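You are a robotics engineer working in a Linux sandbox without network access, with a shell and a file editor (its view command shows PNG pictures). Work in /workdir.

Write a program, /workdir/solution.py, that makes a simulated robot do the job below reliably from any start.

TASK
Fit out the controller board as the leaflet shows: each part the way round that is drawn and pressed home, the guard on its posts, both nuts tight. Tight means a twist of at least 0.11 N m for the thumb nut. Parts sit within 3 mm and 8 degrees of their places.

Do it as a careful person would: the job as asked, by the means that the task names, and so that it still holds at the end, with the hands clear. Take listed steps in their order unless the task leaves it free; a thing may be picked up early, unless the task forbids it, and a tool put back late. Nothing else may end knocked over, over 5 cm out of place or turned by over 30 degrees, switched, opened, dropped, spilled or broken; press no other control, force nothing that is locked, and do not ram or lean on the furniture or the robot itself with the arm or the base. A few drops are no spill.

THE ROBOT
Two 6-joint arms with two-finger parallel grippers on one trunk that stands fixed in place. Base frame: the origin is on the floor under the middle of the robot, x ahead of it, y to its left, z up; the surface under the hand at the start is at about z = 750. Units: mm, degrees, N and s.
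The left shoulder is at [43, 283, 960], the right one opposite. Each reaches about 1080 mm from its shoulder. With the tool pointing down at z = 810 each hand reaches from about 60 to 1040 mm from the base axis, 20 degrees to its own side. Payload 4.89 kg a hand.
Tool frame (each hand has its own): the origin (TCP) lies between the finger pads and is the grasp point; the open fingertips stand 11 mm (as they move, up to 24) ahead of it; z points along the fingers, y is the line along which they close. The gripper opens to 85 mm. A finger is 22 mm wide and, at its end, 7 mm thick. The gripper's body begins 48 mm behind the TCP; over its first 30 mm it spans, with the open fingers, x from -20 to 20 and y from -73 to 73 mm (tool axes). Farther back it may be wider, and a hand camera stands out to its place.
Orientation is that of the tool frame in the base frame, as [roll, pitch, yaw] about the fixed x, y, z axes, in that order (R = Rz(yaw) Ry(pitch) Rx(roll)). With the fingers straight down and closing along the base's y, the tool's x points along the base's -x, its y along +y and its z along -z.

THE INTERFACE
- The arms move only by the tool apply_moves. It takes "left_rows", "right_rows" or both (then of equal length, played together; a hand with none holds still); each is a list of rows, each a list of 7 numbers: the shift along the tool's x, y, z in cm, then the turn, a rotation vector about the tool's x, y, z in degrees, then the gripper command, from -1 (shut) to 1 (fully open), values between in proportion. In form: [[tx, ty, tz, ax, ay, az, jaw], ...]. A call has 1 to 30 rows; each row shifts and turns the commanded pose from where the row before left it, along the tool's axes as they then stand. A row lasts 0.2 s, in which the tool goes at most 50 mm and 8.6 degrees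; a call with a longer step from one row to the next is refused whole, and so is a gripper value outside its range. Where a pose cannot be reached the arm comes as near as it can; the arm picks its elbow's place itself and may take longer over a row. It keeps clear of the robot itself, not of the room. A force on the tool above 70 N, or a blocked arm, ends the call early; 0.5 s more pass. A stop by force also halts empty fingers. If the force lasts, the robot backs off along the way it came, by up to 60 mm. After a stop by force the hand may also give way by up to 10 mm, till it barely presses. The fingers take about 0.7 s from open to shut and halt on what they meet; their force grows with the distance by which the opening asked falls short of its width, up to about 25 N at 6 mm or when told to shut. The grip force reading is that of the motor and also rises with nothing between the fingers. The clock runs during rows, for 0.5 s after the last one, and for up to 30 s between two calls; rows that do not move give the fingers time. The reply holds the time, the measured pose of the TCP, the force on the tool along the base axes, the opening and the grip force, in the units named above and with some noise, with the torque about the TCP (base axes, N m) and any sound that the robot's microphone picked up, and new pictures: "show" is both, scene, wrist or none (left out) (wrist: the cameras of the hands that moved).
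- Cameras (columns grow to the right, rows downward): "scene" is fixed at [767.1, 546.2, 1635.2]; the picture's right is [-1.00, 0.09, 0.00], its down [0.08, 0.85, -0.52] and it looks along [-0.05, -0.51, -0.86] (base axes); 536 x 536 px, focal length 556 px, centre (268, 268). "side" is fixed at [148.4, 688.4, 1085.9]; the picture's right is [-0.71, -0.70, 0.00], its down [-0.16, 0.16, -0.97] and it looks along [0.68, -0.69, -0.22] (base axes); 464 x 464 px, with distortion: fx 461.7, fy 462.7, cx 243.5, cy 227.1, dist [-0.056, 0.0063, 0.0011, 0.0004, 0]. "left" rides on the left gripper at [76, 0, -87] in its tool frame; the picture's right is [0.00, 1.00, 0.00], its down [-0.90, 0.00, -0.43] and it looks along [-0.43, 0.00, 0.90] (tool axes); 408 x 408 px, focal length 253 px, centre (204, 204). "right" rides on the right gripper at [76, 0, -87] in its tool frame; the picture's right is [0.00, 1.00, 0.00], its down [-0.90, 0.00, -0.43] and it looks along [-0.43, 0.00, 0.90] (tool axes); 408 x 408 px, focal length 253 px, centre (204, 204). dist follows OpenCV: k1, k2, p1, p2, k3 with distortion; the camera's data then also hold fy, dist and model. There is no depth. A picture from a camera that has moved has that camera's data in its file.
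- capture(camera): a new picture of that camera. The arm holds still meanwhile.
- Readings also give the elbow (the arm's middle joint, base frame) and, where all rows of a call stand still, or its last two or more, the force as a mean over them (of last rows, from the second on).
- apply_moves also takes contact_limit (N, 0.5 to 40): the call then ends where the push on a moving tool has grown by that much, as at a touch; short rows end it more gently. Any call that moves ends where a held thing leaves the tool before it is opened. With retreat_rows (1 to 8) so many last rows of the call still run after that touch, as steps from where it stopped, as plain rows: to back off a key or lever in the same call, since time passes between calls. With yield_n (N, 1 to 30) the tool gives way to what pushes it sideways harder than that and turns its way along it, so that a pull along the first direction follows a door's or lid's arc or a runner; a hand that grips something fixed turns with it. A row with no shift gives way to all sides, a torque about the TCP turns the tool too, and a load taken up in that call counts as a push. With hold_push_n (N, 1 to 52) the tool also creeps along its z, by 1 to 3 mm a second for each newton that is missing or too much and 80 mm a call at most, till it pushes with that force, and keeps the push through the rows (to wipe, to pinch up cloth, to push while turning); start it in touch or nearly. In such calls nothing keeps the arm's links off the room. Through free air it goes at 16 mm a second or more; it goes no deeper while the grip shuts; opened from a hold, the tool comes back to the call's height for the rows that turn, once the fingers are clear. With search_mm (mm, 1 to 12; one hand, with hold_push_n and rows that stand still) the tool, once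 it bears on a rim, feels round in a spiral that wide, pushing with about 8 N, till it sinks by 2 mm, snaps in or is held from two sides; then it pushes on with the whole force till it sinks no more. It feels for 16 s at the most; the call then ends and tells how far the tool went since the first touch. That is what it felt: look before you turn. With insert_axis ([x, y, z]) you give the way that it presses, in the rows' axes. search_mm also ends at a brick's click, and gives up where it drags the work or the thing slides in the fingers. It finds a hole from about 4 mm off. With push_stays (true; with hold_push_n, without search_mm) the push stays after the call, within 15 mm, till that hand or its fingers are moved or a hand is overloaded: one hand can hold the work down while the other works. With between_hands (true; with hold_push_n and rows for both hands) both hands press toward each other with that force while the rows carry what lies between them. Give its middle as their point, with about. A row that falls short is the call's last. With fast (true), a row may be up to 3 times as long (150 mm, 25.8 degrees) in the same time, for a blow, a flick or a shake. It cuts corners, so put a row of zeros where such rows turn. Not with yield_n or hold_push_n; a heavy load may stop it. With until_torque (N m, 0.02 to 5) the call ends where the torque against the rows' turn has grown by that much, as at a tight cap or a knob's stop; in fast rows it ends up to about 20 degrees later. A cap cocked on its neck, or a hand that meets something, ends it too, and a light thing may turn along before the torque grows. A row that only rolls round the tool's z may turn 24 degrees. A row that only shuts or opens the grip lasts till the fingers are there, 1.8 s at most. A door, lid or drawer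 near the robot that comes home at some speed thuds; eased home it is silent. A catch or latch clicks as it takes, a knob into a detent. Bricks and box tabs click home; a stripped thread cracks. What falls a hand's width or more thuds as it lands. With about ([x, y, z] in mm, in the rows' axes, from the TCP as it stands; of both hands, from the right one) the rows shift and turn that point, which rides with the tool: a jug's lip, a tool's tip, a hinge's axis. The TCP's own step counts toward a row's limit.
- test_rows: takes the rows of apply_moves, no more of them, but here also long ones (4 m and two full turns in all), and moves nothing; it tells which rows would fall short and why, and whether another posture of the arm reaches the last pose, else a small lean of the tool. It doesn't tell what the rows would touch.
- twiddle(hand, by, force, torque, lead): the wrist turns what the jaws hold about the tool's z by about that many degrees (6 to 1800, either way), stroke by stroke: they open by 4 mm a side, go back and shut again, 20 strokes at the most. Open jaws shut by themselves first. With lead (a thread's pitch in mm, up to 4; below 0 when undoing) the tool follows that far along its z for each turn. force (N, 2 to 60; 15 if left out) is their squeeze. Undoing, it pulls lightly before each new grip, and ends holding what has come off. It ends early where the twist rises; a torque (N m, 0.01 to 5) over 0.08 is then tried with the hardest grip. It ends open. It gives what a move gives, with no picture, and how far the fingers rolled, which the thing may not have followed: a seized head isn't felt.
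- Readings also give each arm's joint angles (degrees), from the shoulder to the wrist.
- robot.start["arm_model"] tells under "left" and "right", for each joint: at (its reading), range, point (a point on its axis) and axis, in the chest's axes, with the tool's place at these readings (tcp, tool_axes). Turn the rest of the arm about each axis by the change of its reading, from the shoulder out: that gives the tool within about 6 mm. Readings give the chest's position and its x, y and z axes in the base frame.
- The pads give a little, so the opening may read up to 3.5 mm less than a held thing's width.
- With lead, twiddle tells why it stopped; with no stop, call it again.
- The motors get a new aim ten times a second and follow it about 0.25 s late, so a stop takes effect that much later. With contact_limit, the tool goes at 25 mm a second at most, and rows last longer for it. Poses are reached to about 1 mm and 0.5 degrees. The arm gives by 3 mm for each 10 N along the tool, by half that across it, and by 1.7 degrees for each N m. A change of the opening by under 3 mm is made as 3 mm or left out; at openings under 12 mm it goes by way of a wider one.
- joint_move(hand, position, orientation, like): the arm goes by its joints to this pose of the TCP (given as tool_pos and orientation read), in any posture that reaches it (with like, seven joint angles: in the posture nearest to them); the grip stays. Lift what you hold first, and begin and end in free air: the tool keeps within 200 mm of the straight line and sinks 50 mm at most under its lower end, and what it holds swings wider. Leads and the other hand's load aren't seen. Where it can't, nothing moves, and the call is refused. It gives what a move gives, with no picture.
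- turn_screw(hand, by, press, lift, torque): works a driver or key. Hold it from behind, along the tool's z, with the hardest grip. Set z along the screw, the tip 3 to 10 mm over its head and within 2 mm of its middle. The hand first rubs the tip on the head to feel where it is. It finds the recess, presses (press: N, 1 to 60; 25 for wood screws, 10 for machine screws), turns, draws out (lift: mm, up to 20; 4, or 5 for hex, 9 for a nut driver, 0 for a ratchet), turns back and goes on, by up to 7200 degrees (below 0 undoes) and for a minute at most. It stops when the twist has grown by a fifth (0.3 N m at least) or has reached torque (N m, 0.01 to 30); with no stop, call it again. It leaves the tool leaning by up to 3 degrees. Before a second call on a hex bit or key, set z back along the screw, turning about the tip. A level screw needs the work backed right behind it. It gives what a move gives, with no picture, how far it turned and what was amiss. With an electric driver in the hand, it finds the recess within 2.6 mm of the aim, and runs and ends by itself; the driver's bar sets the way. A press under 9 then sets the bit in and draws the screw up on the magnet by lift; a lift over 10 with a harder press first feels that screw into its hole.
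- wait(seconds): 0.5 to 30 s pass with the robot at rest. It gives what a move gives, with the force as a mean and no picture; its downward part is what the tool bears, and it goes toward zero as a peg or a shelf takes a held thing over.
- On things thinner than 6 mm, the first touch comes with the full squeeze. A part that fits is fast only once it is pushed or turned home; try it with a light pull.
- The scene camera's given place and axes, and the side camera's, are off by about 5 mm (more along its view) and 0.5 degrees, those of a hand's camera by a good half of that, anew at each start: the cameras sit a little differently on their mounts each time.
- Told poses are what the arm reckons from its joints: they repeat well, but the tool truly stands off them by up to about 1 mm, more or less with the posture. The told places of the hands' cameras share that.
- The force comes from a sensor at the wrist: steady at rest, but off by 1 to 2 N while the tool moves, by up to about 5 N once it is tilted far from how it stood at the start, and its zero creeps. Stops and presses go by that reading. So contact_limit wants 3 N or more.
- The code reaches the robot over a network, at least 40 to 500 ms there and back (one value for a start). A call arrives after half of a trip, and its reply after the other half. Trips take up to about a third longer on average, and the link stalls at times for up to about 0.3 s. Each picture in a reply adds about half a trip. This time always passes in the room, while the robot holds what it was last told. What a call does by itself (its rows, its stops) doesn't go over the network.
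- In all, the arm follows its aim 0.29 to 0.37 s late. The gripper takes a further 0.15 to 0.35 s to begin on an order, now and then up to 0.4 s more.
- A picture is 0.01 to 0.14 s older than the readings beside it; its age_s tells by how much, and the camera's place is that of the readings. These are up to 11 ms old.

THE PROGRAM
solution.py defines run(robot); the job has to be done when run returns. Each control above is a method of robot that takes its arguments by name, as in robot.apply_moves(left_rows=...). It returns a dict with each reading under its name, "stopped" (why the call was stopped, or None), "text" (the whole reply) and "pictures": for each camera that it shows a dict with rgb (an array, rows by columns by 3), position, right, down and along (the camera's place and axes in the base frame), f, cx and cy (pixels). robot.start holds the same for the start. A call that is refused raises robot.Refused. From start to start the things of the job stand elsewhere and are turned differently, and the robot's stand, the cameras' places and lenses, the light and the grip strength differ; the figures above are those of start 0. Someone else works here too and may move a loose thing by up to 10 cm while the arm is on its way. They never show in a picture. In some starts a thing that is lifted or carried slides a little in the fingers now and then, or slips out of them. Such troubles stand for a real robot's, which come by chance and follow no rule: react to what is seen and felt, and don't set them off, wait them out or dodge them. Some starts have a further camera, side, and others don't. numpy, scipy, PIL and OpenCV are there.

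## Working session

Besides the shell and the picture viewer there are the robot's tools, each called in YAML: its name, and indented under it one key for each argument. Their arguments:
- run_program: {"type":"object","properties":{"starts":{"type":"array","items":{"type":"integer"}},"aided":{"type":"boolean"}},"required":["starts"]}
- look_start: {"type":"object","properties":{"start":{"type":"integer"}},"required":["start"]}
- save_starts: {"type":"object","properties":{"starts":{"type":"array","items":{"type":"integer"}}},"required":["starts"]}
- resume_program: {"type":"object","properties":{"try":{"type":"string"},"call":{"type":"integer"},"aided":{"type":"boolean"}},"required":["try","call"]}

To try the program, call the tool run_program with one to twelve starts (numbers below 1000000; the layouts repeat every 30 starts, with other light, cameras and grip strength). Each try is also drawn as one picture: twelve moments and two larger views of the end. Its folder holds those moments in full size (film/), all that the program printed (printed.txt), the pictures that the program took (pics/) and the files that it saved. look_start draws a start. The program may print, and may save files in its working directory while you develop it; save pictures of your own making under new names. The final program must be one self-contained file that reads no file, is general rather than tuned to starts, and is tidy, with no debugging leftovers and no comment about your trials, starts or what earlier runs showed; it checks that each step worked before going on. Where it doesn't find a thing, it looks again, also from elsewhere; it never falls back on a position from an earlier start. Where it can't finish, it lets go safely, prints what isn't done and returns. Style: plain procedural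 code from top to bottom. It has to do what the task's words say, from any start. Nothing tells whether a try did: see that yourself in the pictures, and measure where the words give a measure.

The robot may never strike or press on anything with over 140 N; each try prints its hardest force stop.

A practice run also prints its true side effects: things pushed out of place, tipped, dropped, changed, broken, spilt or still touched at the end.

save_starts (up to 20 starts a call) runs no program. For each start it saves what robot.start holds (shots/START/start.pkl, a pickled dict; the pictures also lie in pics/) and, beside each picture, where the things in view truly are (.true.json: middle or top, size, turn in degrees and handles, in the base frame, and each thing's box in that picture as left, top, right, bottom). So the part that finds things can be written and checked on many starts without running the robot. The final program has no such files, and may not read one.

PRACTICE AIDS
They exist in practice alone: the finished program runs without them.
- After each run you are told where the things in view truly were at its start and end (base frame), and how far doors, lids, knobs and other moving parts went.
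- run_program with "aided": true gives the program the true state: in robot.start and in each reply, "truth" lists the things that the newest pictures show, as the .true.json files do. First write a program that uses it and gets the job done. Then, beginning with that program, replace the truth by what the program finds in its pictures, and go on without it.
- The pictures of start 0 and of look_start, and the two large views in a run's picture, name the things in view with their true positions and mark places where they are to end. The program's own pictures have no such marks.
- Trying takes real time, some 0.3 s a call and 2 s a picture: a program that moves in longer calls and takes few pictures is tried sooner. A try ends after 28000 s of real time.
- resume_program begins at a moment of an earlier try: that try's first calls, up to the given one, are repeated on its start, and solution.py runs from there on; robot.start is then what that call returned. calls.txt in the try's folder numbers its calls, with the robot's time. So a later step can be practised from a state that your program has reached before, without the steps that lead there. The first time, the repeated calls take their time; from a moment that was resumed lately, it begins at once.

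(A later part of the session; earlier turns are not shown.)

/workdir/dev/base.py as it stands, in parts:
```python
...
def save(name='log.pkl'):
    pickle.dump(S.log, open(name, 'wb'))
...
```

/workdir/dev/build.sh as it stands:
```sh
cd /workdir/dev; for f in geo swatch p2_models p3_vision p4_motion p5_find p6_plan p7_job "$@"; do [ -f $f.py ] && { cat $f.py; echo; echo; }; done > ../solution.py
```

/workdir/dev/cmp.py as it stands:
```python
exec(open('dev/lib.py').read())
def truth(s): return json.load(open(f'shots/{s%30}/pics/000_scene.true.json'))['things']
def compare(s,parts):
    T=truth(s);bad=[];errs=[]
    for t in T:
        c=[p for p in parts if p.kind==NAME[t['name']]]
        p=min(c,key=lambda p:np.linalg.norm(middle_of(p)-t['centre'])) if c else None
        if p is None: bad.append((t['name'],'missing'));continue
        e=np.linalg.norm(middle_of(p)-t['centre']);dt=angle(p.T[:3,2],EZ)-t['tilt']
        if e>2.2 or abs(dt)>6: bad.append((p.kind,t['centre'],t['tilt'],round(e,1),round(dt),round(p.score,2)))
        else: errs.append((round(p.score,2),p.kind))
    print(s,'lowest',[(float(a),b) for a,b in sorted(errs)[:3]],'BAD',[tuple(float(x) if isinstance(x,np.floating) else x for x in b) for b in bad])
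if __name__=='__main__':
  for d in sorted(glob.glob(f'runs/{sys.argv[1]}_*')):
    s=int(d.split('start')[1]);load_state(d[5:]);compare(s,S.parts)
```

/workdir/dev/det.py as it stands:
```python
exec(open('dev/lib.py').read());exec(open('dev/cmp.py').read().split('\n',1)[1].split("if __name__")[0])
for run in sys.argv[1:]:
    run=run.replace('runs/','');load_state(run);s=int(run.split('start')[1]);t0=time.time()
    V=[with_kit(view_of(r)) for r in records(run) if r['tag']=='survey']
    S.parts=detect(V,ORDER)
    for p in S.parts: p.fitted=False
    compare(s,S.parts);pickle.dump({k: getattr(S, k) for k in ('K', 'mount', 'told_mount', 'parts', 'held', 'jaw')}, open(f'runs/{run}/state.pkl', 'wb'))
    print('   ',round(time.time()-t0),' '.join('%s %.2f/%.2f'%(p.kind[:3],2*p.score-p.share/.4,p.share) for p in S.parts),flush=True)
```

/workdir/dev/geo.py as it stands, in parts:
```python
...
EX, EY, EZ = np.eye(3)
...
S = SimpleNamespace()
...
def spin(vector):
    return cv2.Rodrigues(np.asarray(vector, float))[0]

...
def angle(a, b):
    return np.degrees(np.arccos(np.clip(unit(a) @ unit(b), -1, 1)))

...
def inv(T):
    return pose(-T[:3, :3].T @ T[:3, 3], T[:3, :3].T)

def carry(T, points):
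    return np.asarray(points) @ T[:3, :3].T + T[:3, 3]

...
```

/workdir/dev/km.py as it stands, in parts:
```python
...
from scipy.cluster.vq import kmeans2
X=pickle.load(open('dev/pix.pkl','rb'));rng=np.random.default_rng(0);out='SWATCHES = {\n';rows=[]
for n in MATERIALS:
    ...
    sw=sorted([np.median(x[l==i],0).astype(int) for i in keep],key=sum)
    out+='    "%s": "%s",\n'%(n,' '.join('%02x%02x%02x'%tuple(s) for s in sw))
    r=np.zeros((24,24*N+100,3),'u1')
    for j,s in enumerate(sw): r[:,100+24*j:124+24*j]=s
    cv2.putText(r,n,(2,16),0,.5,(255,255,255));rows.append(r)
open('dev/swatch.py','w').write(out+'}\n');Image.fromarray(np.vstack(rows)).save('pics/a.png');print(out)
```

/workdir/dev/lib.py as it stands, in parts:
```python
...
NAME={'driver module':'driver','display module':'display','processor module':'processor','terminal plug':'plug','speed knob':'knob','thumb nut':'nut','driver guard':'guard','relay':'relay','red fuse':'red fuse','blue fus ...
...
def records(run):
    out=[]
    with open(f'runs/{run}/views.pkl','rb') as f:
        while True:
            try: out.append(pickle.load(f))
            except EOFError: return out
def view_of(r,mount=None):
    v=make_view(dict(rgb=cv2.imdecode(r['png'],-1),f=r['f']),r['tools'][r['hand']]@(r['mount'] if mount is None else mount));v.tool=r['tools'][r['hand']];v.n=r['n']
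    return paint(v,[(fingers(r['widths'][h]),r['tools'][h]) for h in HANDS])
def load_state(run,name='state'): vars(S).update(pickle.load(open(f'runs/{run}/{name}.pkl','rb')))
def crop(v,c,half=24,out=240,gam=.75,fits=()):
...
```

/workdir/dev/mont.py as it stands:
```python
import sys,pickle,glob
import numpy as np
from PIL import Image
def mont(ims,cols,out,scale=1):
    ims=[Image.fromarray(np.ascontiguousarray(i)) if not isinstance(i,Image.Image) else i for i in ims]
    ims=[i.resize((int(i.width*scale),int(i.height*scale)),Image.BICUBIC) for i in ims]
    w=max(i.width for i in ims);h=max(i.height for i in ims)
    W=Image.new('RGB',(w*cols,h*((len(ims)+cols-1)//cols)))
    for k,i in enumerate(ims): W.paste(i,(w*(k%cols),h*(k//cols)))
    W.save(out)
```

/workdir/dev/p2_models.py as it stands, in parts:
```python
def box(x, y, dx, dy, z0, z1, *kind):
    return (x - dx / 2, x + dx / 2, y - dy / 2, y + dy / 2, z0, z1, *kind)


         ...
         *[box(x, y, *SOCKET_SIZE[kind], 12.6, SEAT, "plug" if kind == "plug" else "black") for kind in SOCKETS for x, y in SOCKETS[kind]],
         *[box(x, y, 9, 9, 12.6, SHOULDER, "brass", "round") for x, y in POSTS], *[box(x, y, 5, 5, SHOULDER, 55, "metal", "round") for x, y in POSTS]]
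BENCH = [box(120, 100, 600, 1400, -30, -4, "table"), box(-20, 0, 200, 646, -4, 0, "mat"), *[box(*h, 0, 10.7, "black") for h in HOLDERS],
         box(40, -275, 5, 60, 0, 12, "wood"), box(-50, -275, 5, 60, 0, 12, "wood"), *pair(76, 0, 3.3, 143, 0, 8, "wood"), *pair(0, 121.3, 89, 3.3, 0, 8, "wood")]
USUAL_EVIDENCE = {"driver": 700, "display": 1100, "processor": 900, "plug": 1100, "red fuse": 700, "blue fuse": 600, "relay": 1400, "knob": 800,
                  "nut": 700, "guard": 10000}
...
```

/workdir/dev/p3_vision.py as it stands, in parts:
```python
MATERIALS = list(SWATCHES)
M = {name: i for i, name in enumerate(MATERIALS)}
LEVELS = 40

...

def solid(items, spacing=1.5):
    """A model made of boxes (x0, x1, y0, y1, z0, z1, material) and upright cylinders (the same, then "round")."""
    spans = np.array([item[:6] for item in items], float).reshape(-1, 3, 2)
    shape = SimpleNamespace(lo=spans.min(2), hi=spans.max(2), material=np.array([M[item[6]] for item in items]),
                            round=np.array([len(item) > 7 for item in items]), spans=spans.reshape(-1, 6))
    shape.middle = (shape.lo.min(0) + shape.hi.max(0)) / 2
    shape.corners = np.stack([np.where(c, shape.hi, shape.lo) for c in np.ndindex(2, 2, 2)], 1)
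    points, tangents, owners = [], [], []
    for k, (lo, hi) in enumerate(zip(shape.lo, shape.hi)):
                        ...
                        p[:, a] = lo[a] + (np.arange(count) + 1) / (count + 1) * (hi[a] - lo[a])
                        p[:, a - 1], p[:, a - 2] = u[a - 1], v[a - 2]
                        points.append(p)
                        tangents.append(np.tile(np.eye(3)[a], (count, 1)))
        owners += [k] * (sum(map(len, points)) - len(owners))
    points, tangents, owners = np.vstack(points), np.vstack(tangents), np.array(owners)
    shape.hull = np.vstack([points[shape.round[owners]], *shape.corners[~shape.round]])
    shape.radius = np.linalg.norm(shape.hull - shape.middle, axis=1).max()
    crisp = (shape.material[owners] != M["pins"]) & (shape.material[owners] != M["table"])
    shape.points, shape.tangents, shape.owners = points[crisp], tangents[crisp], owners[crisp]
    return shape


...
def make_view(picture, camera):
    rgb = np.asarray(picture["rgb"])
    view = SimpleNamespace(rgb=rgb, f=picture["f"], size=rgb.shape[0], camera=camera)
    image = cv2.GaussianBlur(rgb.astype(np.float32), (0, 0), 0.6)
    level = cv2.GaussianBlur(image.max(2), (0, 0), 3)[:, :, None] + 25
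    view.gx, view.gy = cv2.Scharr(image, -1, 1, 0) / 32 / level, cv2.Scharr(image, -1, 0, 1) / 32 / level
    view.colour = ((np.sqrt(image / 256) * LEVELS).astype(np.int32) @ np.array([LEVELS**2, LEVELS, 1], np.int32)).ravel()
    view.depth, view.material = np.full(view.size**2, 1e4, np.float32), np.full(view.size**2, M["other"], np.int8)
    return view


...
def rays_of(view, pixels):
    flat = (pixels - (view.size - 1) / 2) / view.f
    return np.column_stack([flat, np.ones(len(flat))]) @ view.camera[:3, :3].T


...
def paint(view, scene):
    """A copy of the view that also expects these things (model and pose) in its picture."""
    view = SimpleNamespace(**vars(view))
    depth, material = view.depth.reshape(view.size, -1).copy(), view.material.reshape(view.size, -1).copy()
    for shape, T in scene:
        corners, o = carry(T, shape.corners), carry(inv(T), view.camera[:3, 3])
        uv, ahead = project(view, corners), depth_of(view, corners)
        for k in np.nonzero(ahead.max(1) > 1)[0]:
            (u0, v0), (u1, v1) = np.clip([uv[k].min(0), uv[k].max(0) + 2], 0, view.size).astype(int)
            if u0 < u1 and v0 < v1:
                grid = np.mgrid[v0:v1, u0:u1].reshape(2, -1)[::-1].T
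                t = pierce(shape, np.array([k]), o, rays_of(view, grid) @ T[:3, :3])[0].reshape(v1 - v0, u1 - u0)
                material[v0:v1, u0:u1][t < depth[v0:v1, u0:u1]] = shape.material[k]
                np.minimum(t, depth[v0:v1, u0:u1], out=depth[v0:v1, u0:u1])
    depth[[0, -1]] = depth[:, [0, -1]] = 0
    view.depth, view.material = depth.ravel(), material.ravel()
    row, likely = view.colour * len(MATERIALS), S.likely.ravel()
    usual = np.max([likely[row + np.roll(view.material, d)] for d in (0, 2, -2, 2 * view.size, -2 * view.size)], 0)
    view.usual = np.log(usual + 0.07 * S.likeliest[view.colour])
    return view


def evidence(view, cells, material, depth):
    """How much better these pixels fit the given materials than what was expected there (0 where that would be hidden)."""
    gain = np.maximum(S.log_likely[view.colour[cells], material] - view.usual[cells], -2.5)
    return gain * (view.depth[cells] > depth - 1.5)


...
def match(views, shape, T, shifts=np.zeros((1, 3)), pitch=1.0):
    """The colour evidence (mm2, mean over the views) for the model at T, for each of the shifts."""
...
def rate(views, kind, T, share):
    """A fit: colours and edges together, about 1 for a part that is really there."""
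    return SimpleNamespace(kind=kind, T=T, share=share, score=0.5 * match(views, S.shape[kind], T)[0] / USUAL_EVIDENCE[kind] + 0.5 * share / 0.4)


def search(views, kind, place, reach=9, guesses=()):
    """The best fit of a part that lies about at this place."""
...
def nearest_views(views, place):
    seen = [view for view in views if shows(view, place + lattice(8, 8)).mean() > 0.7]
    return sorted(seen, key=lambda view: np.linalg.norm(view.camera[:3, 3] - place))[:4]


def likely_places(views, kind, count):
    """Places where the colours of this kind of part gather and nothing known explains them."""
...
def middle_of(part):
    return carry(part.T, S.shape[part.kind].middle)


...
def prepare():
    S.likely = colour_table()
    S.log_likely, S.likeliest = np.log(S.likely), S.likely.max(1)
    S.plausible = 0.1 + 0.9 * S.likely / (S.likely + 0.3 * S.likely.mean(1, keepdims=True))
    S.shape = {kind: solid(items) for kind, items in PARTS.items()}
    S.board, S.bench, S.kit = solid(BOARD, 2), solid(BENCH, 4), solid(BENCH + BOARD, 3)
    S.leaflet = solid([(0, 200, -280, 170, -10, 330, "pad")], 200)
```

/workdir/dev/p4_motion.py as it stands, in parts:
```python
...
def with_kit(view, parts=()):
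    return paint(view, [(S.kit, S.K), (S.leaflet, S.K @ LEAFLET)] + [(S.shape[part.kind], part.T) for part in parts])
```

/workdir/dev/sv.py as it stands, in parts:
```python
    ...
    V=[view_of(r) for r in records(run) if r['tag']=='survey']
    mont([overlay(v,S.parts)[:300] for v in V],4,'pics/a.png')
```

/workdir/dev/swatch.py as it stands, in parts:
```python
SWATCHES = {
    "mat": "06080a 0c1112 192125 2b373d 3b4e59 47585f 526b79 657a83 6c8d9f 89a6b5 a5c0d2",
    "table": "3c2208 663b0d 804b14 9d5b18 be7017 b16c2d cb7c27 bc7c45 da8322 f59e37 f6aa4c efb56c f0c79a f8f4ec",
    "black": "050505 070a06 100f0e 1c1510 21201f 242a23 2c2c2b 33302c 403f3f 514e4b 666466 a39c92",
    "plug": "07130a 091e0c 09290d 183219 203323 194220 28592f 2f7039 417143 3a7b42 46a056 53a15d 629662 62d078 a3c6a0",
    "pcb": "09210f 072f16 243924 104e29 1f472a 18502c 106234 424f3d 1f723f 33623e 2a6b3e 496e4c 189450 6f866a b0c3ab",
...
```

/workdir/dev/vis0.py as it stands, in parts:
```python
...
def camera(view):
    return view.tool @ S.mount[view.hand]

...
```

```bash
cd /workdir; export OMP_NUM_THREADS=1; cat > dev/t2.py <<'E'
exec(open('dev/lib.py').read())
ims=[]
for a in sys.argv[1:]:
    run,kind,x,y,z=a.split(':');run=glob.glob('runs/'+run.replace('_','_start'))[0][5:];load_state(run);c=np.array([x,y,z],float)
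    A=[with_kit(view_of(r),[p for p in S.parts if p.kind=='guard']) for r in records(run) if r['tag']=='survey'];V=nearest_views(A,c)
    f=search(V,kind,c);print(a,len(V),round(f.score,2),round(f.share,2),middle_of(f)-c,round(angle(f.T[:3,2],EZ)),'seeds',[round(np.linalg.norm(p-c)) for p in likely_places(A,kind,6)])
    row=[crop(v,c,30,200,fits=[(S.shape[kind],f.T)]) for v in V];row+=[np.zeros((200,200,3),'u1')]*(4-len(row))
    v=SimpleNamespace(**vars(V[0]));e=np.maximum(S.log_likely[v.colour,S.shape[kind].material[0]]-v.usual,-2.5).reshape(408,408);v.rgb=np.dstack([np.clip(e*95,0,255),0*e,np.clip(-e*95,0,255)]).astype('u1')
    ims+=row[:3]+[crop(v,c,30,200,1)]
mont(ims,8,'pics/a.png')
E
python dev/t2.py 008_6:relay:619:105:762 008_6:relay:732:-45:762 008_4:knob:896:-328:760 008_1:knob:697:-197:761 008_1:nut:701:69:760 008_22:knob:645:91:761 008_10:nut:691:88:756 008_7:relay:898:-279:762 008_7:driver:854:125:771 008_0:driver:717:-29:761
```

```text
008_6:relay:619:105:762 4 0.47 0.3 [ 0.86  1.28 -0.6 ] 92 seeds [301, 161, 279, 223, 189, 105]
008_6:relay:732:-45:762 4 0.3 0.1 [ 2.08 -1.19 -2.89] 159 seeds [244, 347, 458, 406, 3, 293]
008_4:knob:896:-328:760 2 0.31 0.23 [-0.89  0.99 -0.36] 14 seeds [87, 10, 548, 649, 187, 533]
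008_1:knob:697:-197:761 2 0.4 0.18 [-0.98  0.52 -7.14] 24 seeds [7, 429, 46, 569, 16, 108]
008_1:nut:701:69:760 4 0.27 0.15 [1.6  0.25 0.08] 49 seeds [59, 8, 70, 46, 353, 200]
008_22:knob:645:91:761 4 0.25 0.13 [ 1.41 -0.83  0.5 ] 87 seeds [9, 439, 395, 428, 383, 438]
008_10:nut:691:88:756 4 0.19 0.18 [ 2.57  2.5  -2.23] 115 seeds [282, 270, 175, 295, 226, 276]
008_7:relay:898:-279:762 3 0.47 0.31 [ 0.87 -0.51 -0.4 ] 92 seeds [396, 220, 201, 205, 220, 216]
008_7:driver:854:125:771 4 0.41 0.25 [-0.2  -0.39 -1.57] 2 seeds [10, 178, 151, 362, 19, 195]
008_0:driver:717:-29:761 4 0.48 0.21 [-0.48 -0.35  1.04] 103 seeds [5, 410, 351, 282, 21, 17]
```

View /workdir/pics/a.png

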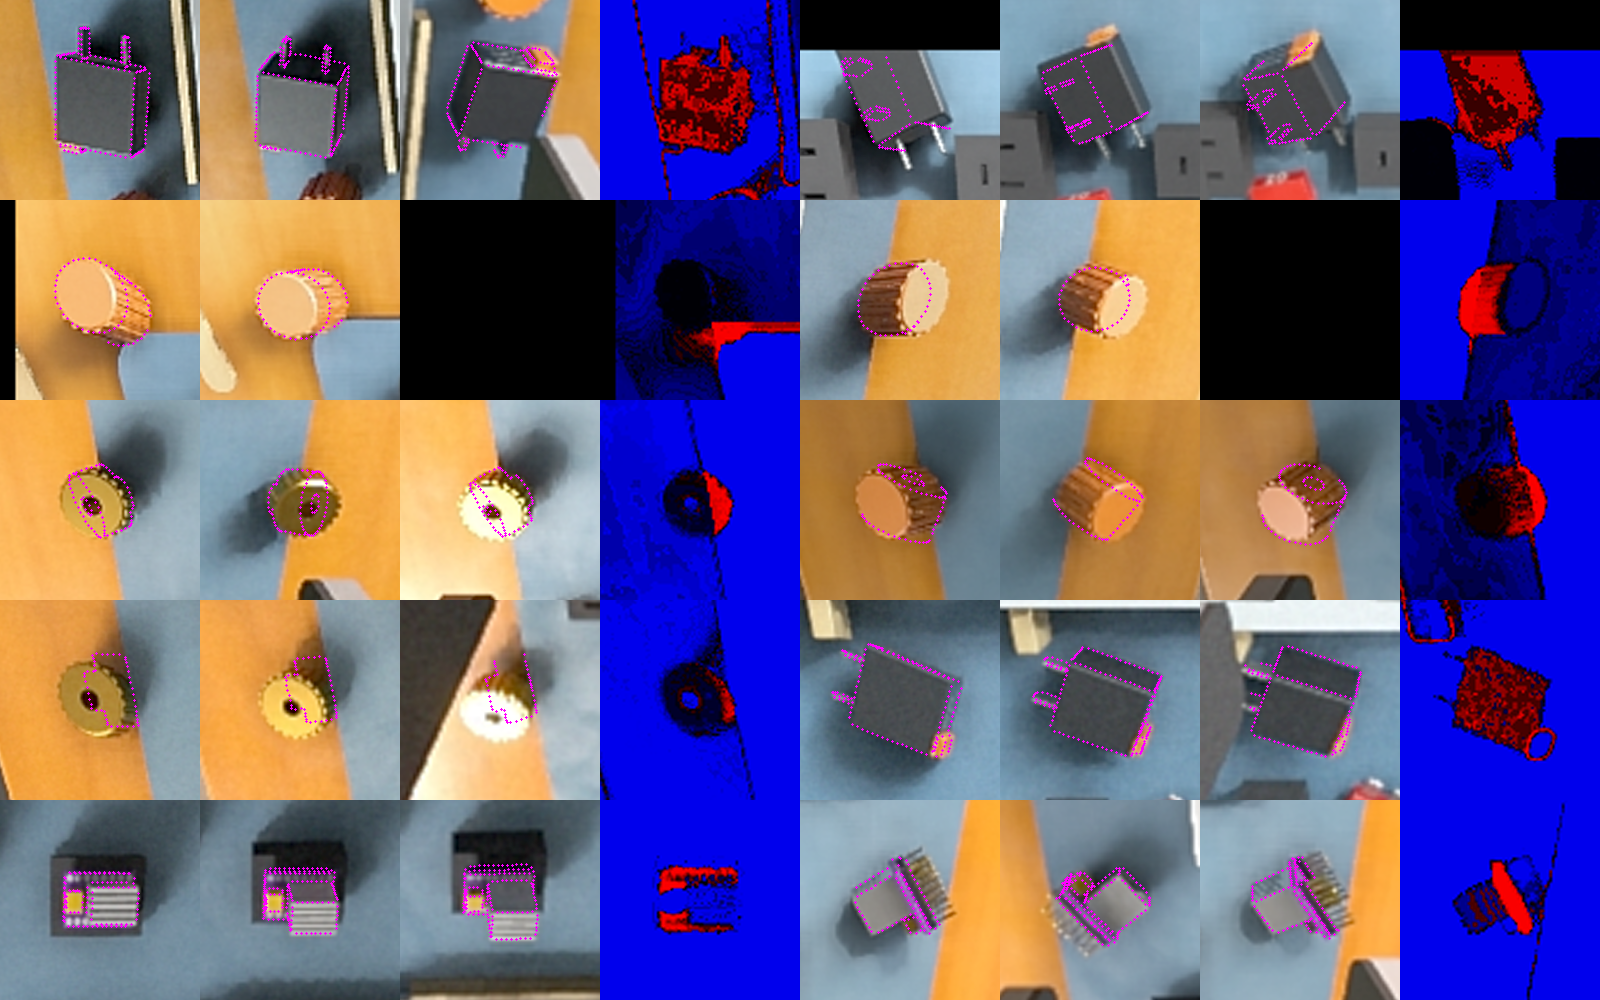

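```bash
cd /workdir; export OMP_NUM_THREADS=1; cat > dev/learn2.py <<'E'
exec(open('dev/lib.py').read());exec(open('dev/cmp.py').read().split('\n',1)[1].split("if __name__")[0])
rng=np.random.default_rng(0);X={m:[] for m in MATERIALS}
for d in sorted(glob.glob('runs/008*')+glob.glob('runs/009*')):
    run=d[5:];load_state(run);s=int(run.split('start')[1]);TR=truth(s)
    good=[p for p in S.parts if any(NAME[t['name']]==p.kind and np.linalg.norm(middle_of(p)-t['centre'])<1.6 and abs(angle(p.T[:3,2],EZ)-t['tilt'])<7 for t in TR)]
    lost=np.array([t['centre'] for t in TR if min(np.linalg.norm(middle_of(p)-t['centre']) for p in good)>2]+[[0,0,0]])
    for r in records(run):
        v=with_kit(view_of(r,S.mount[r['hand']]),good)
        img=cv2.GaussianBlur(v.rgb,(0,0),.6).reshape(-1,3);m=v.material.reshape(408,408).astype('u1');k=np.ones((3,3),'u1');k2=np.ones((2,2),'u1')
        inner=(cv2.erode(m,k)==cv2.dilate(m,k)).ravel()
        P=v.camera[:3,3]+rays_of(v,np.mgrid[:408,:408].reshape(2,-1)[::-1].T)*v.depth[:,None];W=carry(inv(S.K),P)
        ok=(W[:,0]<80)&(W[:,0]>-165)&(abs(W[:,1])<400)&(v.depth<300)&(v.depth>5)
        for c in lost: ok&=np.linalg.norm(P-c,axis=1)>40
        for n in MATERIALS:
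            if n in('pad','other'): continue
            i=np.nonzero(inner&(v.material==M[n])&ok)[0]
            if len(i)>3: X[n].append(img[rng.choice(i,min(len(i),300))])
pickle.dump({n:np.vstack(X[n]) for n in X if X[n]},open('dev/pix2.pkl','wb'));print({n:sum(map(len,X[n])) for n in X})
E
python dev/learn2.py
cat > dev/em.py <<'E'
exec(open('dev/lib.py').read())
A=pickle.load(open('dev/pix.pkl','rb'));B=pickle.load(open('dev/pix2.pkl','rb'));rng=np.random.default_rng(0)
def hu(rgb):
    c=np.log(np.asarray(rgb,float)+14);return np.stack([(c[...,0]-c[...,1])*1.,(c[...,0]+c[...,1]-2*c[...,2])/3**.5,c.mean(-1)],-1)
def un(h):
    g=h[2]-h[0]/2+h[1]*3**.5/6;return np.exp([g+h[0],g,g+h[0]/2-h[1]*3**.5/2])-14
def pick(x,n): return x[rng.choice(len(x),n)]
X={n:hu(np.vstack([pick(A[n],2000),pick(B[n],3000)]) if n in B else pick(A[n],4000)) for n in MATERIALS}
def kern(h,c,p):
    r=np.hypot(c[:,0],c[:,1])+1e-6;u=c[:,:2]/r[:,None];d=h[:,None]-c
    st,sr=p[0]+p[1]*r,p[0]+p[2]*r
    q=((d[...,:2]*u).sum(2)/sr)**2+((d[...,0]*u[:,1]-d[...,1]*u[:,0])/st)**2+(d[...,2]/p[3])**2
    return (1+q/4)**-3.5/(st*sr*p[3]),q
from scipy.cluster.vq import kmeans2
from scipy.optimize import minimize
p=np.array([.03,.03,.1,.2]);N=16
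C={n:kmeans2(X[n]/(.05,.05,.2),N,minit='++',seed=1,iter=5)[0]*(.05,.05,.2) for n in X}
for it in range(4):
    for n in X:
        for _ in range(12):
            k,q=kern(X[n],C[n],p);w=k/(k.sum(1,keepdims=True)+1e-3)/(1+q/4)**.5;C[n]=(w.T@X[n])/w.sum(0)[:,None]
    f=lambda z:-np.mean([np.log(kern(X[n][::5],C[n],np.exp(z))[0].mean(1)+1e-2).mean() for n in X if n not in('pad','other')])
    r=minimize(f,np.log(p),method='Nelder-Mead',options=dict(maxfev=80));p=np.exp(r.x);print(np.round(p*100,1),r.fun)
out='SWATCHES = {\n';rows=[]
for n in X:
    sw=sorted([np.clip(np.rint(un(c)),0,255).astype(int) for c in C[n]],key=sum)
    out+='    "%s": "%s",\n'%(n,' '.join('%02x%02x%02x'%tuple(s) for s in sw))
    r=np.zeros((24,24*N+100,3),'u1')
    for j,s in enumerate(sw): r[:,100+24*j:124+24*j]=s
    cv2.putText(r,n,(2,16),0,.5,(255,255,255));rows.append(r)
open('dev/swatch_new.py','w').write(out+'}\n');Image.fromarray(np.vstack(rows)).save('pics/a.png')
for sc in (1,1.4):
  for a,b in (('black','mat'),('orange','table'),('brass','table'),('metal','mat'),('mat','black'),('table','orange'),('table','brass'),('navy','mat'),('plug','pcb')):
    print(a,b,np.mean(np.clip(np.log(kern(X[a],C[a],p*sc)[0].mean(1)/kern(X[a],C[b],p*sc)[0].mean(1)),-2.5,2.5)).round(2),end='; ')
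  print()
E
python dev/em.py; cat dev/swatch_new.py | head -4
```

```text
{'mat': 55200, 'table': 50400, 'black': 55200, 'plug': 50274, 'pcb': 51519, 'purple': 2137, 'navy': 8445, 'red': 5966, 'blue': 11262, 'orange': 10128, 'yellow': 2191, 'brass': 47952, 'metal': 54131, 'white': 10459, 'wood': 52800, 'pins': 9286, 'bore': 1750, 'pad': 0, 'other': 0}
[ 2.1  1.4  9.7 15.5] -3.909923313732108
[ 2.   1.2  9.8 14.4] -3.9679727254318795
[ 1.9  1.1 10.  13.8] -3.977510099598664
[ 1.9  1.1 10.1 13.6] -3.981291827752753
black mat 2.27; orange table 1.49; brass table 2.16; metal mat 2.12; mat black 2.39; table orange 1.77; table brass 2.39; navy mat 2.4; plug pcb 2.02; 
black mat 2.26; orange table 1.2; brass table 2.09; metal mat 2.09; mat black 2.39; table orange 1.64; table brass 2.37; navy mat 2.35; plug pcb 1.93; 
SWATCHES = {
    "mat": "181f23 41280f 2c3a42 344045 3b4f5b 555049 445864 475d6c 556b77 567386 628195 ad8756 6b8b9f 7393a7 7795a7 7f97a3",
    "table": "412509 935616 91561a 495f6a ad6820 a96725 cb7c21 ba793d d68420 d68528 e59433 e79636 f0ad4f dfab76 ecdcbd f5f4ef",
    "black": "080909 080d09 100f0e 202924 242525 30241b 242924 252829 292928 2a2929 2e2c29 36332f 343333 3c3d3f 444343 4a4643",
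```

View /workdir/pics/a.png

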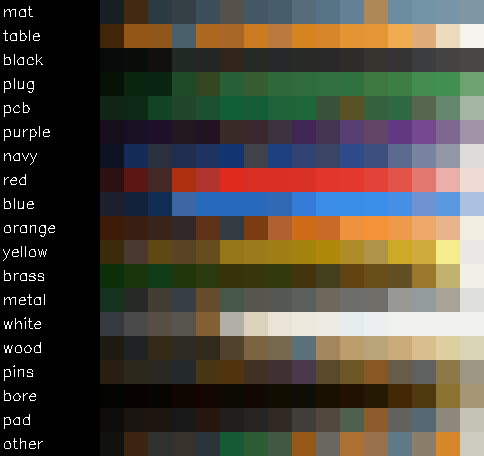

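```bash
cd /workdir; export OMP_NUM_THREADS=1; python - <<'E'
s=open('dev/p2_models.py').read()
s=s.replace('SHOULDER, "brass", "round")','SHOULDER, "post", "round")')
open('dev/p2_models.py','w').write(s)
s=open('dev/swatch.py').read().replace('    "metal"','    "post": "203708 333609",\n    "metal"');open('dev/swatch.py','w').write(s)
s=open('dev/p3_vision.py').read()
i=s.index('LEVELS = 40');j=s.index('def solid')
s=s[:i]+'''CELLS, CELL_LOW, CELL_STEP = (72, 72, 20), np.array([-2.6, -2.6, 2.63]), np.array([0.0722, 0.0722, 0.15])


def hues(rgb):
    """Colours as two log ratios (red over green, yellow over blue) and log brightness."""
    return np.log(np.asarray(rgb, np.float32) + 14) @ np.float32([[1, 0.577, 1 / 3], [-1, 0.577, 1 / 3], [0, -1.155, 1 / 3]])


def colour_cells(rgb):
    h = hues(rgb)
    h[..., :2] = np.arcsinh(h[..., :2] / 0.35)
    return np.ravel_multi_index(((h - CELL_LOW) / CELL_STEP).astype(int).reshape(-1, 3).T, CELLS, mode="clip").astype(np.int32)


def colour_table():
    """For each colour cell and material: how likely that material looks like this. Light changes saturation more than hue."""
    cells = ((np.indices(CELLS).reshape(3, -1).T + 0.5) * CELL_STEP + CELL_LOW).astype(np.float32)
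    cells[:, :2] = 0.35 * np.sinh(cells[:, :2])
    table = np.zeros((len(cells), len(MATERIALS)), np.float32)
    for m, name in enumerate(MATERIALS):
        swatches = hues([list(bytes.fromhex(s)) for s in SWATCHES[name].split()])
        for s in swatches:
            strength = np.hypot(s[0], s[1])
            spread = np.array([0.032 + 0.14 * strength, 0.032 + 0.016 * strength, 0.22]) * (3, 4, 1.5) ** np.full(3, name == "other")
            off = (cells - s) @ (spin(EZ * np.arctan2(s[1], s[0])) / spread).astype(np.float32)
            table[:, m] += (1 + np.einsum("ij,ij->i", off, off) / 4) ** -3.5 / spread.prod() / len(swatches)
    return table + 0.004 * table.mean(1, keepdims=True) + 1e-3


'''+s[j:]
s=s.replace('''((np.sqrt(image / 256) * LEVELS).astype(np.int32) @ np.array([LEVELS**2, LEVELS, 1], np.int32)).ravel()''','colour_cells(image)')
open('dev/p3_vision.py','w').write(s)
s=open('dev/em.py').read()
s=s.replace("X={n:hu(np.vstack([pick(A[n],2000),pick(B[n],3000)]) if n in B else pick(A[n],4000)) for n in MATERIALS}","X={n:hu(np.vstack([pick(A[n],1000 if n=='brass' else 2000),pick(B[n],3000)]) if n in B and n in A else pick(B[n] if n in B else A[n],4000)) for n in MATERIALS}")
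s=s.replace("for it in range(4):","""def dens(h,n):
    return kern(h,REF[n],np.array([.025,.015,.12,.2]))[0].mean(1)
REF={'mat':hu([list(bytes.fromhex(x)) for x in '2c3a42 344045 3b4f5b 445864 475d6c 556b77 567386 628195 6b8b9f 7393a7 7795a7'.split()]),'table':hu([list(bytes.fromhex(x)) for x in '412509 935616 ad6820 a96725 cb7c21 ba793d d68420 e59433 f0ad4f'.split()])}
for n in X:
    if n=='mat': X[n]=X[n][X[n][:,0]<0.0]
    elif n=='table': X[n]=X[n][X[n][:,0]>-0.01]
    elif n not in('other','pins','metal','bore'):
        X[n]=X[n][dens(X[n],'mat')<30]
        if n not in('orange','brass'): X[n]=X[n][dens(X[n],'table')<3]
    C[n]=kmeans2(X[n]/(.05,.05,.12),N,minit='++',seed=1,iter=5)[0]*(.05,.05,.12)
p=np.array([.028,.016,.14,.2])
for it in range(1):""").replace("for _ in range(12)","for _ in range(8)")
open('dev/em.py','w').write(s)
E
python dev/learn2.py; python dev/em.py; cp dev/swatch_new.py dev/swatch.py; cat dev/swatch.py;  ls -d runs/008* | xargs -P2 -n4 python dev/det.py
```

```text
{'mat': 55200, 'table': 50400, 'black': 55200, 'plug': 50274, 'pcb': 51519, 'purple': 2137, 'navy': 8445, 'red': 5966, 'blue': 11262, 'orange': 10128, 'yellow': 2191, 'brass': 26407, 'post': 42822, 'metal': 54131, 'white': 10459, 'wood': 52800, 'pins': 9286, 'bore': 1750, 'pad': 0, 'other': 0}
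[ 2.2  1.1 10.3 15.1] -3.9289824148230363
black mat 2.4; orange table 1.53; brass table 2.1; metal mat 2.34; mat black 2.44; table orange 1.66; table brass 2.28; navy mat 2.41; plug pcb 1.95; 
black mat 2.39; orange table 1.26; brass table 2.0; metal mat 2.32; mat black 2.44; table orange 1.51; table brass 2.27; navy mat 2.33; plug pcb 1.87; 
SWATCHES = {
    "mat": "101e1a 141a1d 212c31 2f3e46 38474e 3e515d 455a67 495f6e 546d7d 5f7c8e 607c8f 688495 678699 6a889b 718ea0 7e949f",
    "table": "492a0b 9b5d1b 9c5d1a a66422 ab671f c67920 c97c24 cb7d22 c67e35 be8048 d7872a dd8e30 e79838 ebae5f e7c395 f5f1e8",
    "black": "0a0a0a 0a0e0a 09110c 0d0f10 161514 2c211a 272927 252c27 2a2a29 292c2d 2e2e2e 32302e 35322e 373532 383839 454342",
    "plug": "030c04 081f0a 0c2913 293215 22532d 2b542c 296539 316f3d 436538 327240 33733f 367742 3a7c43 3a8148 3f7f45 6fa572",
    "pcb": "102716 0f381e 293c28 1e4b2d 105b32 165e35 1b5a34 1c6037 305538 26603a 2d5d3c 5c5323 535e45 596c54 577a5f a0b4a2",
    "purple": "170d1a 1a0f24 251714 241820 2d2330 3f2a49 3f3252 43285b 443c48 5b4848 553b70 6a4d6f 653c86 6a4286 6f5784 9a89a3",
    "navy": "0e1527 21252f 182a4f 24355e 123673 1b3972 213a6d 313e62 27427a 314575 3b4d79 4e5261 546285 737e9d 979cad d6d4d3",
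    "red": "2e1314 480f0e 432a2a 6b2b28 ad2e10 c72f25 dc2d20 dc3125 dd3327 dd352a dc3a30 dd453c e36b61 ec9f97 e9c1ba ebe1dd",
    "blue": "1f1616 112039 102847 262c3f 183d6d 406aa8 2d70c4 2c71c6 3178ce 337dd5 3c7dce 3785de 3a89e1 5290db 6a93d2 acc1e0",
    "orange": "3b1d0c 33221b 442616 5b2b0e 984912 9c552a d8711a d47428 cf732f ed8f39 ee933e ed9441 eb9950 eaa66c e5b58f e8e6dd",
    "yellow": "4a370b 49370e 50401d 503e2a 91741f a08011 a7840b a18116 ac8807 a18119 aa891f b08f1f bc9a28 c3a236 dccb71 ece8dc",
    "brass": "0b2e06 23350b 342d0c 313114 313323 503d11 67400d 5e4715 624b17 644d18 68562a 785b1e 8b6a25 ba963e ded390 f2f1e6",
    "post": "0d2d08 10350f 0e3915 1c360c 223509 1a390f 21370c 2f340a 2e390c 35350b 38340c 393e11 443910 374617 534822 464a3b",
    "metal": "1a2023 16341f 2a2c25 3f474a 524739 455547 534e45 585953 916030 646560 676d6d 787368 757570 909494 a19d95 d4d4d1",
    "white": "2c2d33 464542 5b5244 5a554d 626667 918e86 dbd3c1 ddd6c6 e6e4dc eae8e0 ebeae3 edede8 eaeeee edefee edefee eeefed",
    "wood": "181b1b 201e16 231e14 312819 352b17 362e1f 3f3421 645337 726448 927b56 7d8380 b69c6e c3a979 c6ac7c d5c090 d8cfaa",
    "pins": "1e160f 2e1d09 2c291d 433210 2f3535 45381f 4c3d2e 5c471d 473649 714615 4f493f 7e5628 766030 77653d 897c5d 7c7a74",
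    "bore": "040403 070401 0b0400 130400 0c0a03 0f0b01 120901 0d0d05 150d01 1b1302 261102 2c1d04 3d2704 614815 927b45 b9b096",
    "pad": "0e0c0b 1c1510 121b15 1e150f 25170c 1c1815 1c1c1a 27211c 262420 352e26 393734 585148 54544f 695543 908c81 c2bdb0",
    "other": "131312 1e272b 322b23 145931 363533 372347 285732 6d4116 445b44 475b66 af6a1c 726a5b a37950 c68032 6b8695 c0bdb2",
}
0 lowest [(0.71, 'relay'), (0.75, 'display'), (0.8, 'guard')] BAD [('driver', [717.0, -29.0, 761.0], 103, 2.4, -7, 0.52), ('red fuse', [886.0, -125.0, 757.0], 90, 0.8, -8, 0.95), ('relay', [888.0, -229.0, 760.0], 91, 5.6, 0, 0.85)]
    21 gua 0.92/0.28 kno 1.16/0.45 blu 1.00/0.41 nut 0.92/0.40 plu 0.98/0.38 red 1.01/0.36 nut 1.00/0.35 plu 0.91/0.39 pro 1.29/0.22 dri 1.02/0.30 plu 0.79/0.38 rel 0.98/0.28 dri 1.01/0.27 rel 0.75/0.27 dis 0.74/0.30 dri 0.61/0.18
26 lowest [(0.5, 'display'), (0.55, 'plug'), (0.57, 'driver')] BAD [('driver', [764.0, 202.0, 761.0], 103, 45.3, -1, 0.57), ('plug', [881.0, 292.0, 760.0], 90, 2.9, 9, 0.67), ('relay', [828.0, -144.0, 762.0], 90, 2.4, -5, 0.7)]
    32 gua 1.01/0.39 pro 1.78/0.35 blu 1.14/0.51 kno 1.22/0.47 nut 0.93/0.41 red 0.95/0.37 nut 0.86/0.38 plu 0.93/0.33 rel 0.59/0.35 rel 0.67/0.29 plu 0.70/0.26 dri 0.65/0.22 dri 0.57/0.22 plu 0.44/0.26 dis 0.42/0.23
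1 lowest [(0.47, 'nut'), (0.48, 'driver'), (0.48, 'driver')] BAD [('knob', [697.0, -197.0, 761.0], 24, 5.8, 13, 0.44)]
    26 gua 1.02/0.34 plu 0.99/0.48 plu 0.94/0.45 blu 1.04/0.38 plu 0.87/0.41 rel 0.88/0.35 red 0.96/0.31 pro 0.94/0.32 nut 0.59/0.35 rel 0.59/0.34 dri 0.54/0.32 dis 0.45/0.34 dri 0.28/0.28 dri 0.14/0.33 nut 0.25/0.28 kno 0.47/0.16
4 lowest [(0.52, 'knob'), (0.62, 'driver'), (0.63, 'driver')] BAD [('nut', [753.0, 310.0, 760.0], 0, 0.9, 7, 0.98), ('nut', [788.0, -216.0, 760.0], 0, 0.6, 9, 0.97)]
    20 plu 0.91/0.43 nut 0.98/0.39 dis 1.05/0.36 nut 0.88/0.43 red 1.02/0.35 pro 1.10/0.31 blu 0.85/0.35 plu 0.78/0.34 rel 0.86/0.30 plu 0.71/0.32 gua 0.98/0.32 dri 0.86/0.30 dri 0.56/0.28 dri 0.57/0.27 rel 0.73/0.29 kno 0.27/0.31
10 lowest [(0.52, 'driver'), (0.66, 'driver'), (0.71, 'driver')] BAD [('red fuse', [791.0, -362.0, 757.0], 90, 0.8, -7, 1.0), ('nut', [691.0, 88.0, 756.0], 4, 281.7, -1, 0.95)]
    17 gua 1.00/0.41 kno 1.04/0.49 rel 0.94/0.46 red 1.03/0.38 plu 0.88/0.41 nut 0.83/0.43 plu 0.78/0.43 blu 0.84/0.40 plu 0.76/0.40 rel 0.66/0.35 pro 0.98/0.22 dis 0.78/0.27 dri 0.77/0.26 dri 0.62/0.28 nut 0.23/0.41 dri 0.54/0.20
6 lowest [(0.62, 'driver'), (0.77, 'plug'), (0.78, 'driver')] BAD [('relay', [619.0, 105.0, 762.0], 90, 158.6, 32, 0.66), ('relay', [732.0, -45.0, 762.0], 90, 345.7, 32, 0.66), ('nut', [593.0, 478.0, 756.0], 0, 2.6, 8, 0.62)]
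    22 pro 1.13/0.34 kno 1.03/0.33 plu 0.89/0.39 plu 0.83/0.37 blu 0.60/0.45 red 0.95/0.29 nut 0.76/0.32 plu 0.51/0.41 dis 0.90/0.31 gua 0.90/0.27 dri 0.79/0.31 rel 1.01/0.12 nut 0.48/0.31 dri 0.89/0.37 rel 0.98/0.18 dri 0.66/0.23
22 lowest [(0.69, 'nut'), (0.75, 'driver'), (0.76, 'plug')] BAD [('display', [830.0, 453.0, 762.0], 31, 9.7, 34, 0.57), ('blue fuse', [706.0, -174.0, 756.0], 99, 0.6, -9, 1.12), ('relay', [773.0, -69.0, 762.0], 90, 373.7, 2, 0.83)]
    18 blu 1.08/0.47 plu 0.89/0.51 plu 0.85/0.48 pro 1.46/0.22 dri 1.12/0.35 nut 0.93/0.42 red 0.96/0.36 kno 0.63/0.42 dri 0.83/0.31 rel 1.09/0.19 plu 0.65/0.35 dri 0.87/0.26 gua 0.86/0.35 rel 0.86/0.32 nut 0.48/0.36 dis 0.05/0.44
7 lowest [(0.49, 'driver'), (0.52, 'driver'), (0.61, 'nut')] BAD [('red fuse', [879.0, -231.0, 757.0], 90, 0.5, -8, 0.84), ('blue fuse', [828.0, -212.0, 757.0], 90, 0.7, -7, 0.83), ('relay', [898.0, -279.0, 762.0], 90, 211.1, -3, 0.65), ('relay', [769.0, 97.0, 762.0], 90, 364.6, -7, 0.64)]
    26 kno 1.18/0.48 pro 1.58/0.24 plu 0.97/0.37 red 0.88/0.32 dri 1.03/0.25 blu 0.81/0.34 nut 0.88/0.30 plu 0.75/0.35 plu 0.71/0.35 dis 1.04/0.28 rel 1.04/0.10 rel 1.02/0.10 nut 0.41/0.33 gua 0.91/0.35 dri 0.47/0.23 dri 0.40/0.23
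```

```bash
cd /workdir; export OMP_NUM_THREADS=1; python - <<'E'
s=open('dev/p3_vision.py').read()
s=s.replace('''    S.log_likely, S.likeliest = np.log(S.likely), S.likely.max(1)
''','''    S.likeliest = S.likely.max(1)
    S.log_likely = np.log(S.likely + 0.04 * S.likeliest[:, None])
''')
s=s.replace('''np.maximum(S.log_likely[view.colour[cells], material] - view.usual[cells], -2.5)''','''S.log_likely[view.colour[cells], material] - view.usual[cells]''')
s=s.replace('''    return SimpleNamespace(kind=kind, T=T, share=share, score=0.5 * match(views, S.shape[kind], T)[0] / USUAL_EVIDENCE[kind] + 0.5 * share / 0.4)''',
'''    colour = match(views, S.shape[kind], T)[0] / USUAL_EVIDENCE[kind]
    return SimpleNamespace(kind=kind, T=T, share=share, colour=colour, score=np.sqrt(max(colour + 0.1, 0.001) * share / 0.4))''')
s=s.replace('''S.plausible = 0.1 + 0.9 * S.likely / (S.likely + 0.3 * S.likely.mean(1, keepdims=True))''','''S.plausible = 0.15 + 0.85 * S.likely / (S.likely + 0.015 * S.likeliest[:, None])''')
open('dev/p3_vision.py','w').write(s)
s=open('dev/p2_models.py').read()
s=s.replace('box(120, 100, 600, 1400, -30, -4, "table"),','box(132, 100, 600, 1400, -30, -4, "table"), box(-368, 100, 400, 1400, -30, -4, "pad"),')
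open('dev/p2_models.py','w').write(s)
s=open('dev/p3_vision.py').read()
s=s.replace('''crisp = (shape.material[owners] != M["pins"]) & (shape.material[owners] != M["table"])''','''crisp = ~np.isin(shape.material[owners], [M["pins"], M["table"], M["pad"]])''')
open('dev/p3_vision.py','w').write(s)
E
sed -i 's/2\*p.score-p.share\/.4/p.colour/' dev/det.py; ls -d runs/008* | xargs -P2 -n4 python dev/det.py
```

```text
0 lowest [(0.71, 'driver'), (0.9, 'display'), (0.9, 'guard')] BAD [('processor', [714.0, 240.0, 761.0], 0, 2.0, 10, 0.97), ('red fuse', [886.0, -125.0, 757.0], 90, 0.7, -8, 1.04), ('relay', [864.0, -45.0, 762.0], 90, 0.4, -7, 0.77)]
    18 gua 0.96/0.31 kno 1.20/0.49 blu 1.02/0.42 nut 0.99/0.40 nut 1.04/0.38 red 1.05/0.38 plu 1.00/0.38 dri 1.17/0.33 plu 0.93/0.40 dri 1.17/0.30 plu 0.83/0.41 pro 1.44/0.24 rel 1.02/0.33 rel 0.82/0.26 dis 0.87/0.33 dri 0.78/0.23
26 lowest [(0.55, 'driver'), (0.69, 'display'), (0.69, 'plug')] BAD [('relay', [828.0, -144.0, 762.0], 90, 2.5, -5, 0.79)]
    18 gua 1.06/0.42 pro 1.86/0.38 blu 1.18/0.53 kno 1.25/0.48 nut 0.99/0.42 red 1.00/0.40 nut 0.93/0.40 plu 0.96/0.32 rel 0.60/0.39 rel 0.69/0.32 plu 0.72/0.30 dri 0.90/0.24 dri 0.75/0.25 dis 0.63/0.26 plu 0.56/0.28 dri 0.54/0.19
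4 lowest [(0.57, 'knob'), (0.82, 'driver'), (0.82, 'driver')] BAD [('nut', [753.0, 310.0, 760.0], 0, 0.9, 7, 1.1)]
    15 gua 1.03/0.35 nut 0.95/0.53 nut 1.05/0.42 plu 0.93/0.45 pro 1.24/0.33 red 1.06/0.37 dri 1.04/0.33 blu 0.90/0.37 rel 0.92/0.33 plu 0.81/0.35 rel 0.80/0.32 plu 0.73/0.33 dri 0.79/0.30 dri 0.72/0.32 dis 1.17/0.39 kno 0.30/0.33
1 lowest [(0.59, 'nut'), (0.62, 'driver'), (0.65, 'driver')] BAD [('knob', [697.0, -197.0, 761.0], 24, 0.8, 130, 0.64)]
    18 gua 1.06/0.38 plu 1.04/0.49 plu 0.96/0.47 blu 1.09/0.41 pro 1.14/0.34 plu 0.89/0.42 rel 0.93/0.36 red 1.01/0.33 nut 0.68/0.39 dis 0.68/0.39 dri 0.71/0.35 rel 0.63/0.36 dri 0.44/0.31 kno 0.47/0.29 dri 0.33/0.36 nut 0.32/0.33
10 lowest [(0.73, 'driver'), (0.84, 'relay'), (0.86, 'processor')] BAD [('driver', [812.0, 284.0, 758.0], 103, 1.8, 7, 0.83), ('nut', [691.0, 88.0, 756.0], 4, 281.7, -2, 1.07)]
    15 gua 1.05/0.44 kno 1.09/0.51 rel 0.95/0.47 red 1.07/0.41 plu 0.95/0.44 nut 0.90/0.46 plu 0.82/0.46 blu 0.88/0.42 plu 0.82/0.42 dri 1.02/0.30 pro 1.09/0.25 rel 0.70/0.36 dri 0.80/0.24 dis 0.93/0.30 dri 0.79/0.31 nut 0.21/0.41
6 lowest [(0.63, 'relay'), (0.78, 'driver'), (0.85, 'plug')] BAD [('driver', [790.0, 401.0, 761.0], 103, 3.6, 3, 0.88), ('relay', [732.0, -45.0, 762.0], 90, 6.7, -1, 0.58), ('nut', [593.0, 478.0, 756.0], 0, 2.7, 29, 0.55), ('nut', [616.0, 8.0, 760.0], 0, 1.1, 12, 0.89)]
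    20 gua 0.95/0.30 pro 1.25/0.36 dri 1.06/0.39 kno 1.09/0.36 plu 0.93/0.40 blu 0.69/0.50 plu 0.85/0.39 red 0.99/0.31 nut 0.83/0.34 dri 0.85/0.32 plu 0.54/0.44 dri 0.82/0.26 dis 1.16/0.35 rel 0.43/0.30 rel 0.49/0.22 nut 0.60/0.17
22 lowest [(0.79, 'nut'), (0.87, 'relay'), (0.89, 'knob')] BAD [('display', [830.0, 453.0, 762.0], 31, 6.7, 45, 0.46), ('blue fuse', [706.0, -174.0, 756.0], 99, 0.5, -8, 1.24)]
    17 gua 0.91/0.38 blu 1.13/0.50 plu 0.91/0.53 dri 1.24/0.38 nut 0.99/0.44 plu 0.87/0.49 pro 1.70/0.26 red 1.02/0.38 dri 0.95/0.34 rel 0.91/0.34 dri 1.04/0.29 kno 0.65/0.43 plu 0.73/0.38 rel 0.72/0.36 nut 0.55/0.39 dis 0.24/0.25
7 lowest [(0.6, 'relay'), (0.7, 'driver'), (0.7, 'relay')] BAD [('driver', [961.0, 270.0, 757.0], 103, 3.2, -1, 0.68), ('red fuse', [879.0, -231.0, 757.0], 90, 0.5, -8, 0.95), ('blue fuse', [828.0, -212.0, 757.0], 90, 0.6, -6, 0.92)]
    18 gua 0.95/0.38 kno 1.22/0.49 pro 1.74/0.26 plu 1.00/0.37 red 0.95/0.35 dri 1.20/0.28 nut 0.95/0.33 blu 0.82/0.37 plu 0.79/0.36 plu 0.73/0.37 nut 0.48/0.35 dri 0.60/0.28 dis 1.18/0.29 rel 0.61/0.27 dri 0.69/0.24 rel 0.39/0.30
```

```bash
cd /workdir; export OMP_NUM_THREADS=1; python - <<'E'
s=open('dev/p3_vision.py').read()
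s=s.replace('''    view.colour = colour_cells(image)
''','''    view.colour = colour_cells(image)
    rough = cv2.GaussianBlur(np.sqrt((view.gx**2 + view.gy**2).sum(2)), (0, 0), 1.2)
    view.rough = np.clip((rough - 2 * np.median(rough) - 0.012) / 0.03, 0, 1).ravel()
''')
s=s.replace('''    view.usual = np.log(usual + 0.07 * S.likeliest[view.colour])
''','''    smooth = sum(cv2.erode((material == M[name]).astype(np.uint8), np.ones((9, 9))) for name in ("mat", "table")).ravel()
    view.usual = np.log(usual * (1 - 0.85 * smooth * view.rough) + 0.07 * S.likeliest[view.colour])
''')
open('dev/p3_vision.py','w').write(s)
E
sed -i "s/print('   ',round.*/print(round(time.time()-t0),flush=True)/" dev/det.py; ls -d runs/008* | xargs -P2 -n4 python dev/det.py
```

```text
26 lowest [(0.58, 'driver'), (0.7, 'display'), (0.71, 'plug')] BAD []
15
0 lowest [(0.77, 'driver'), (0.87, 'relay'), (0.91, 'guard')] BAD [('processor', [714.0, 240.0, 761.0], 0, 3.0, 16, 1.05), ('red fuse', [886.0, -125.0, 757.0], 90, 0.7, -7, 1.06)]
16
4 lowest [(0.71, 'knob'), (0.84, 'plug'), (0.87, 'driver')] BAD [('guard', [815.0, -275.0, 768.0], 0, 3.1, 2, 0.75), ('nut', [753.0, 310.0, 760.0], 0, 0.9, 6, 1.11)]
14
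1 lowest [(0.64, 'nut'), (0.78, 'driver'), (0.79, 'driver')] BAD [('knob', [697.0, -197.0, 761.0], 24, 0.9, 133, 0.74)]
15
6 lowest [(0.71, 'relay'), (0.85, 'driver'), (0.89, 'plug')] BAD [('relay', [732.0, -45.0, 762.0], 90, 2.3, -1, 0.77), ('nut', [593.0, 478.0, 756.0], 0, 2.0, 8, 0.82), ('nut', [616.0, 8.0, 760.0], 0, 1.1, 11, 0.89)]
15
10 lowest [(0.75, 'driver'), (0.87, 'processor'), (0.89, 'driver')] BAD [('red fuse', [791.0, -362.0, 757.0], 90, 0.8, -6, 1.1), ('relay', [781.0, -436.0, 758.0], 90, 2.4, 5, 1.2), ('nut', [691.0, 88.0, 756.0], 4, 281.7, -2, 1.08)]
17
7 lowest [(0.71, 'driver'), (0.72, 'relay'), (0.75, 'relay')] BAD [('red fuse', [879.0, -231.0, 757.0], 90, 0.5, -8, 0.96), ('blue fuse', [828.0, -212.0, 757.0], 90, 0.6, -7, 0.99)]
17
22 lowest [(0.88, 'nut'), (0.9, 'plug'), (0.96, 'relay')] BAD [('display', [830.0, 453.0, 762.0], 31, 0.8, 46, 0.45), ('blue fuse', [706.0, -174.0, 756.0], 99, 0.6, -9, 1.25)]
17
```

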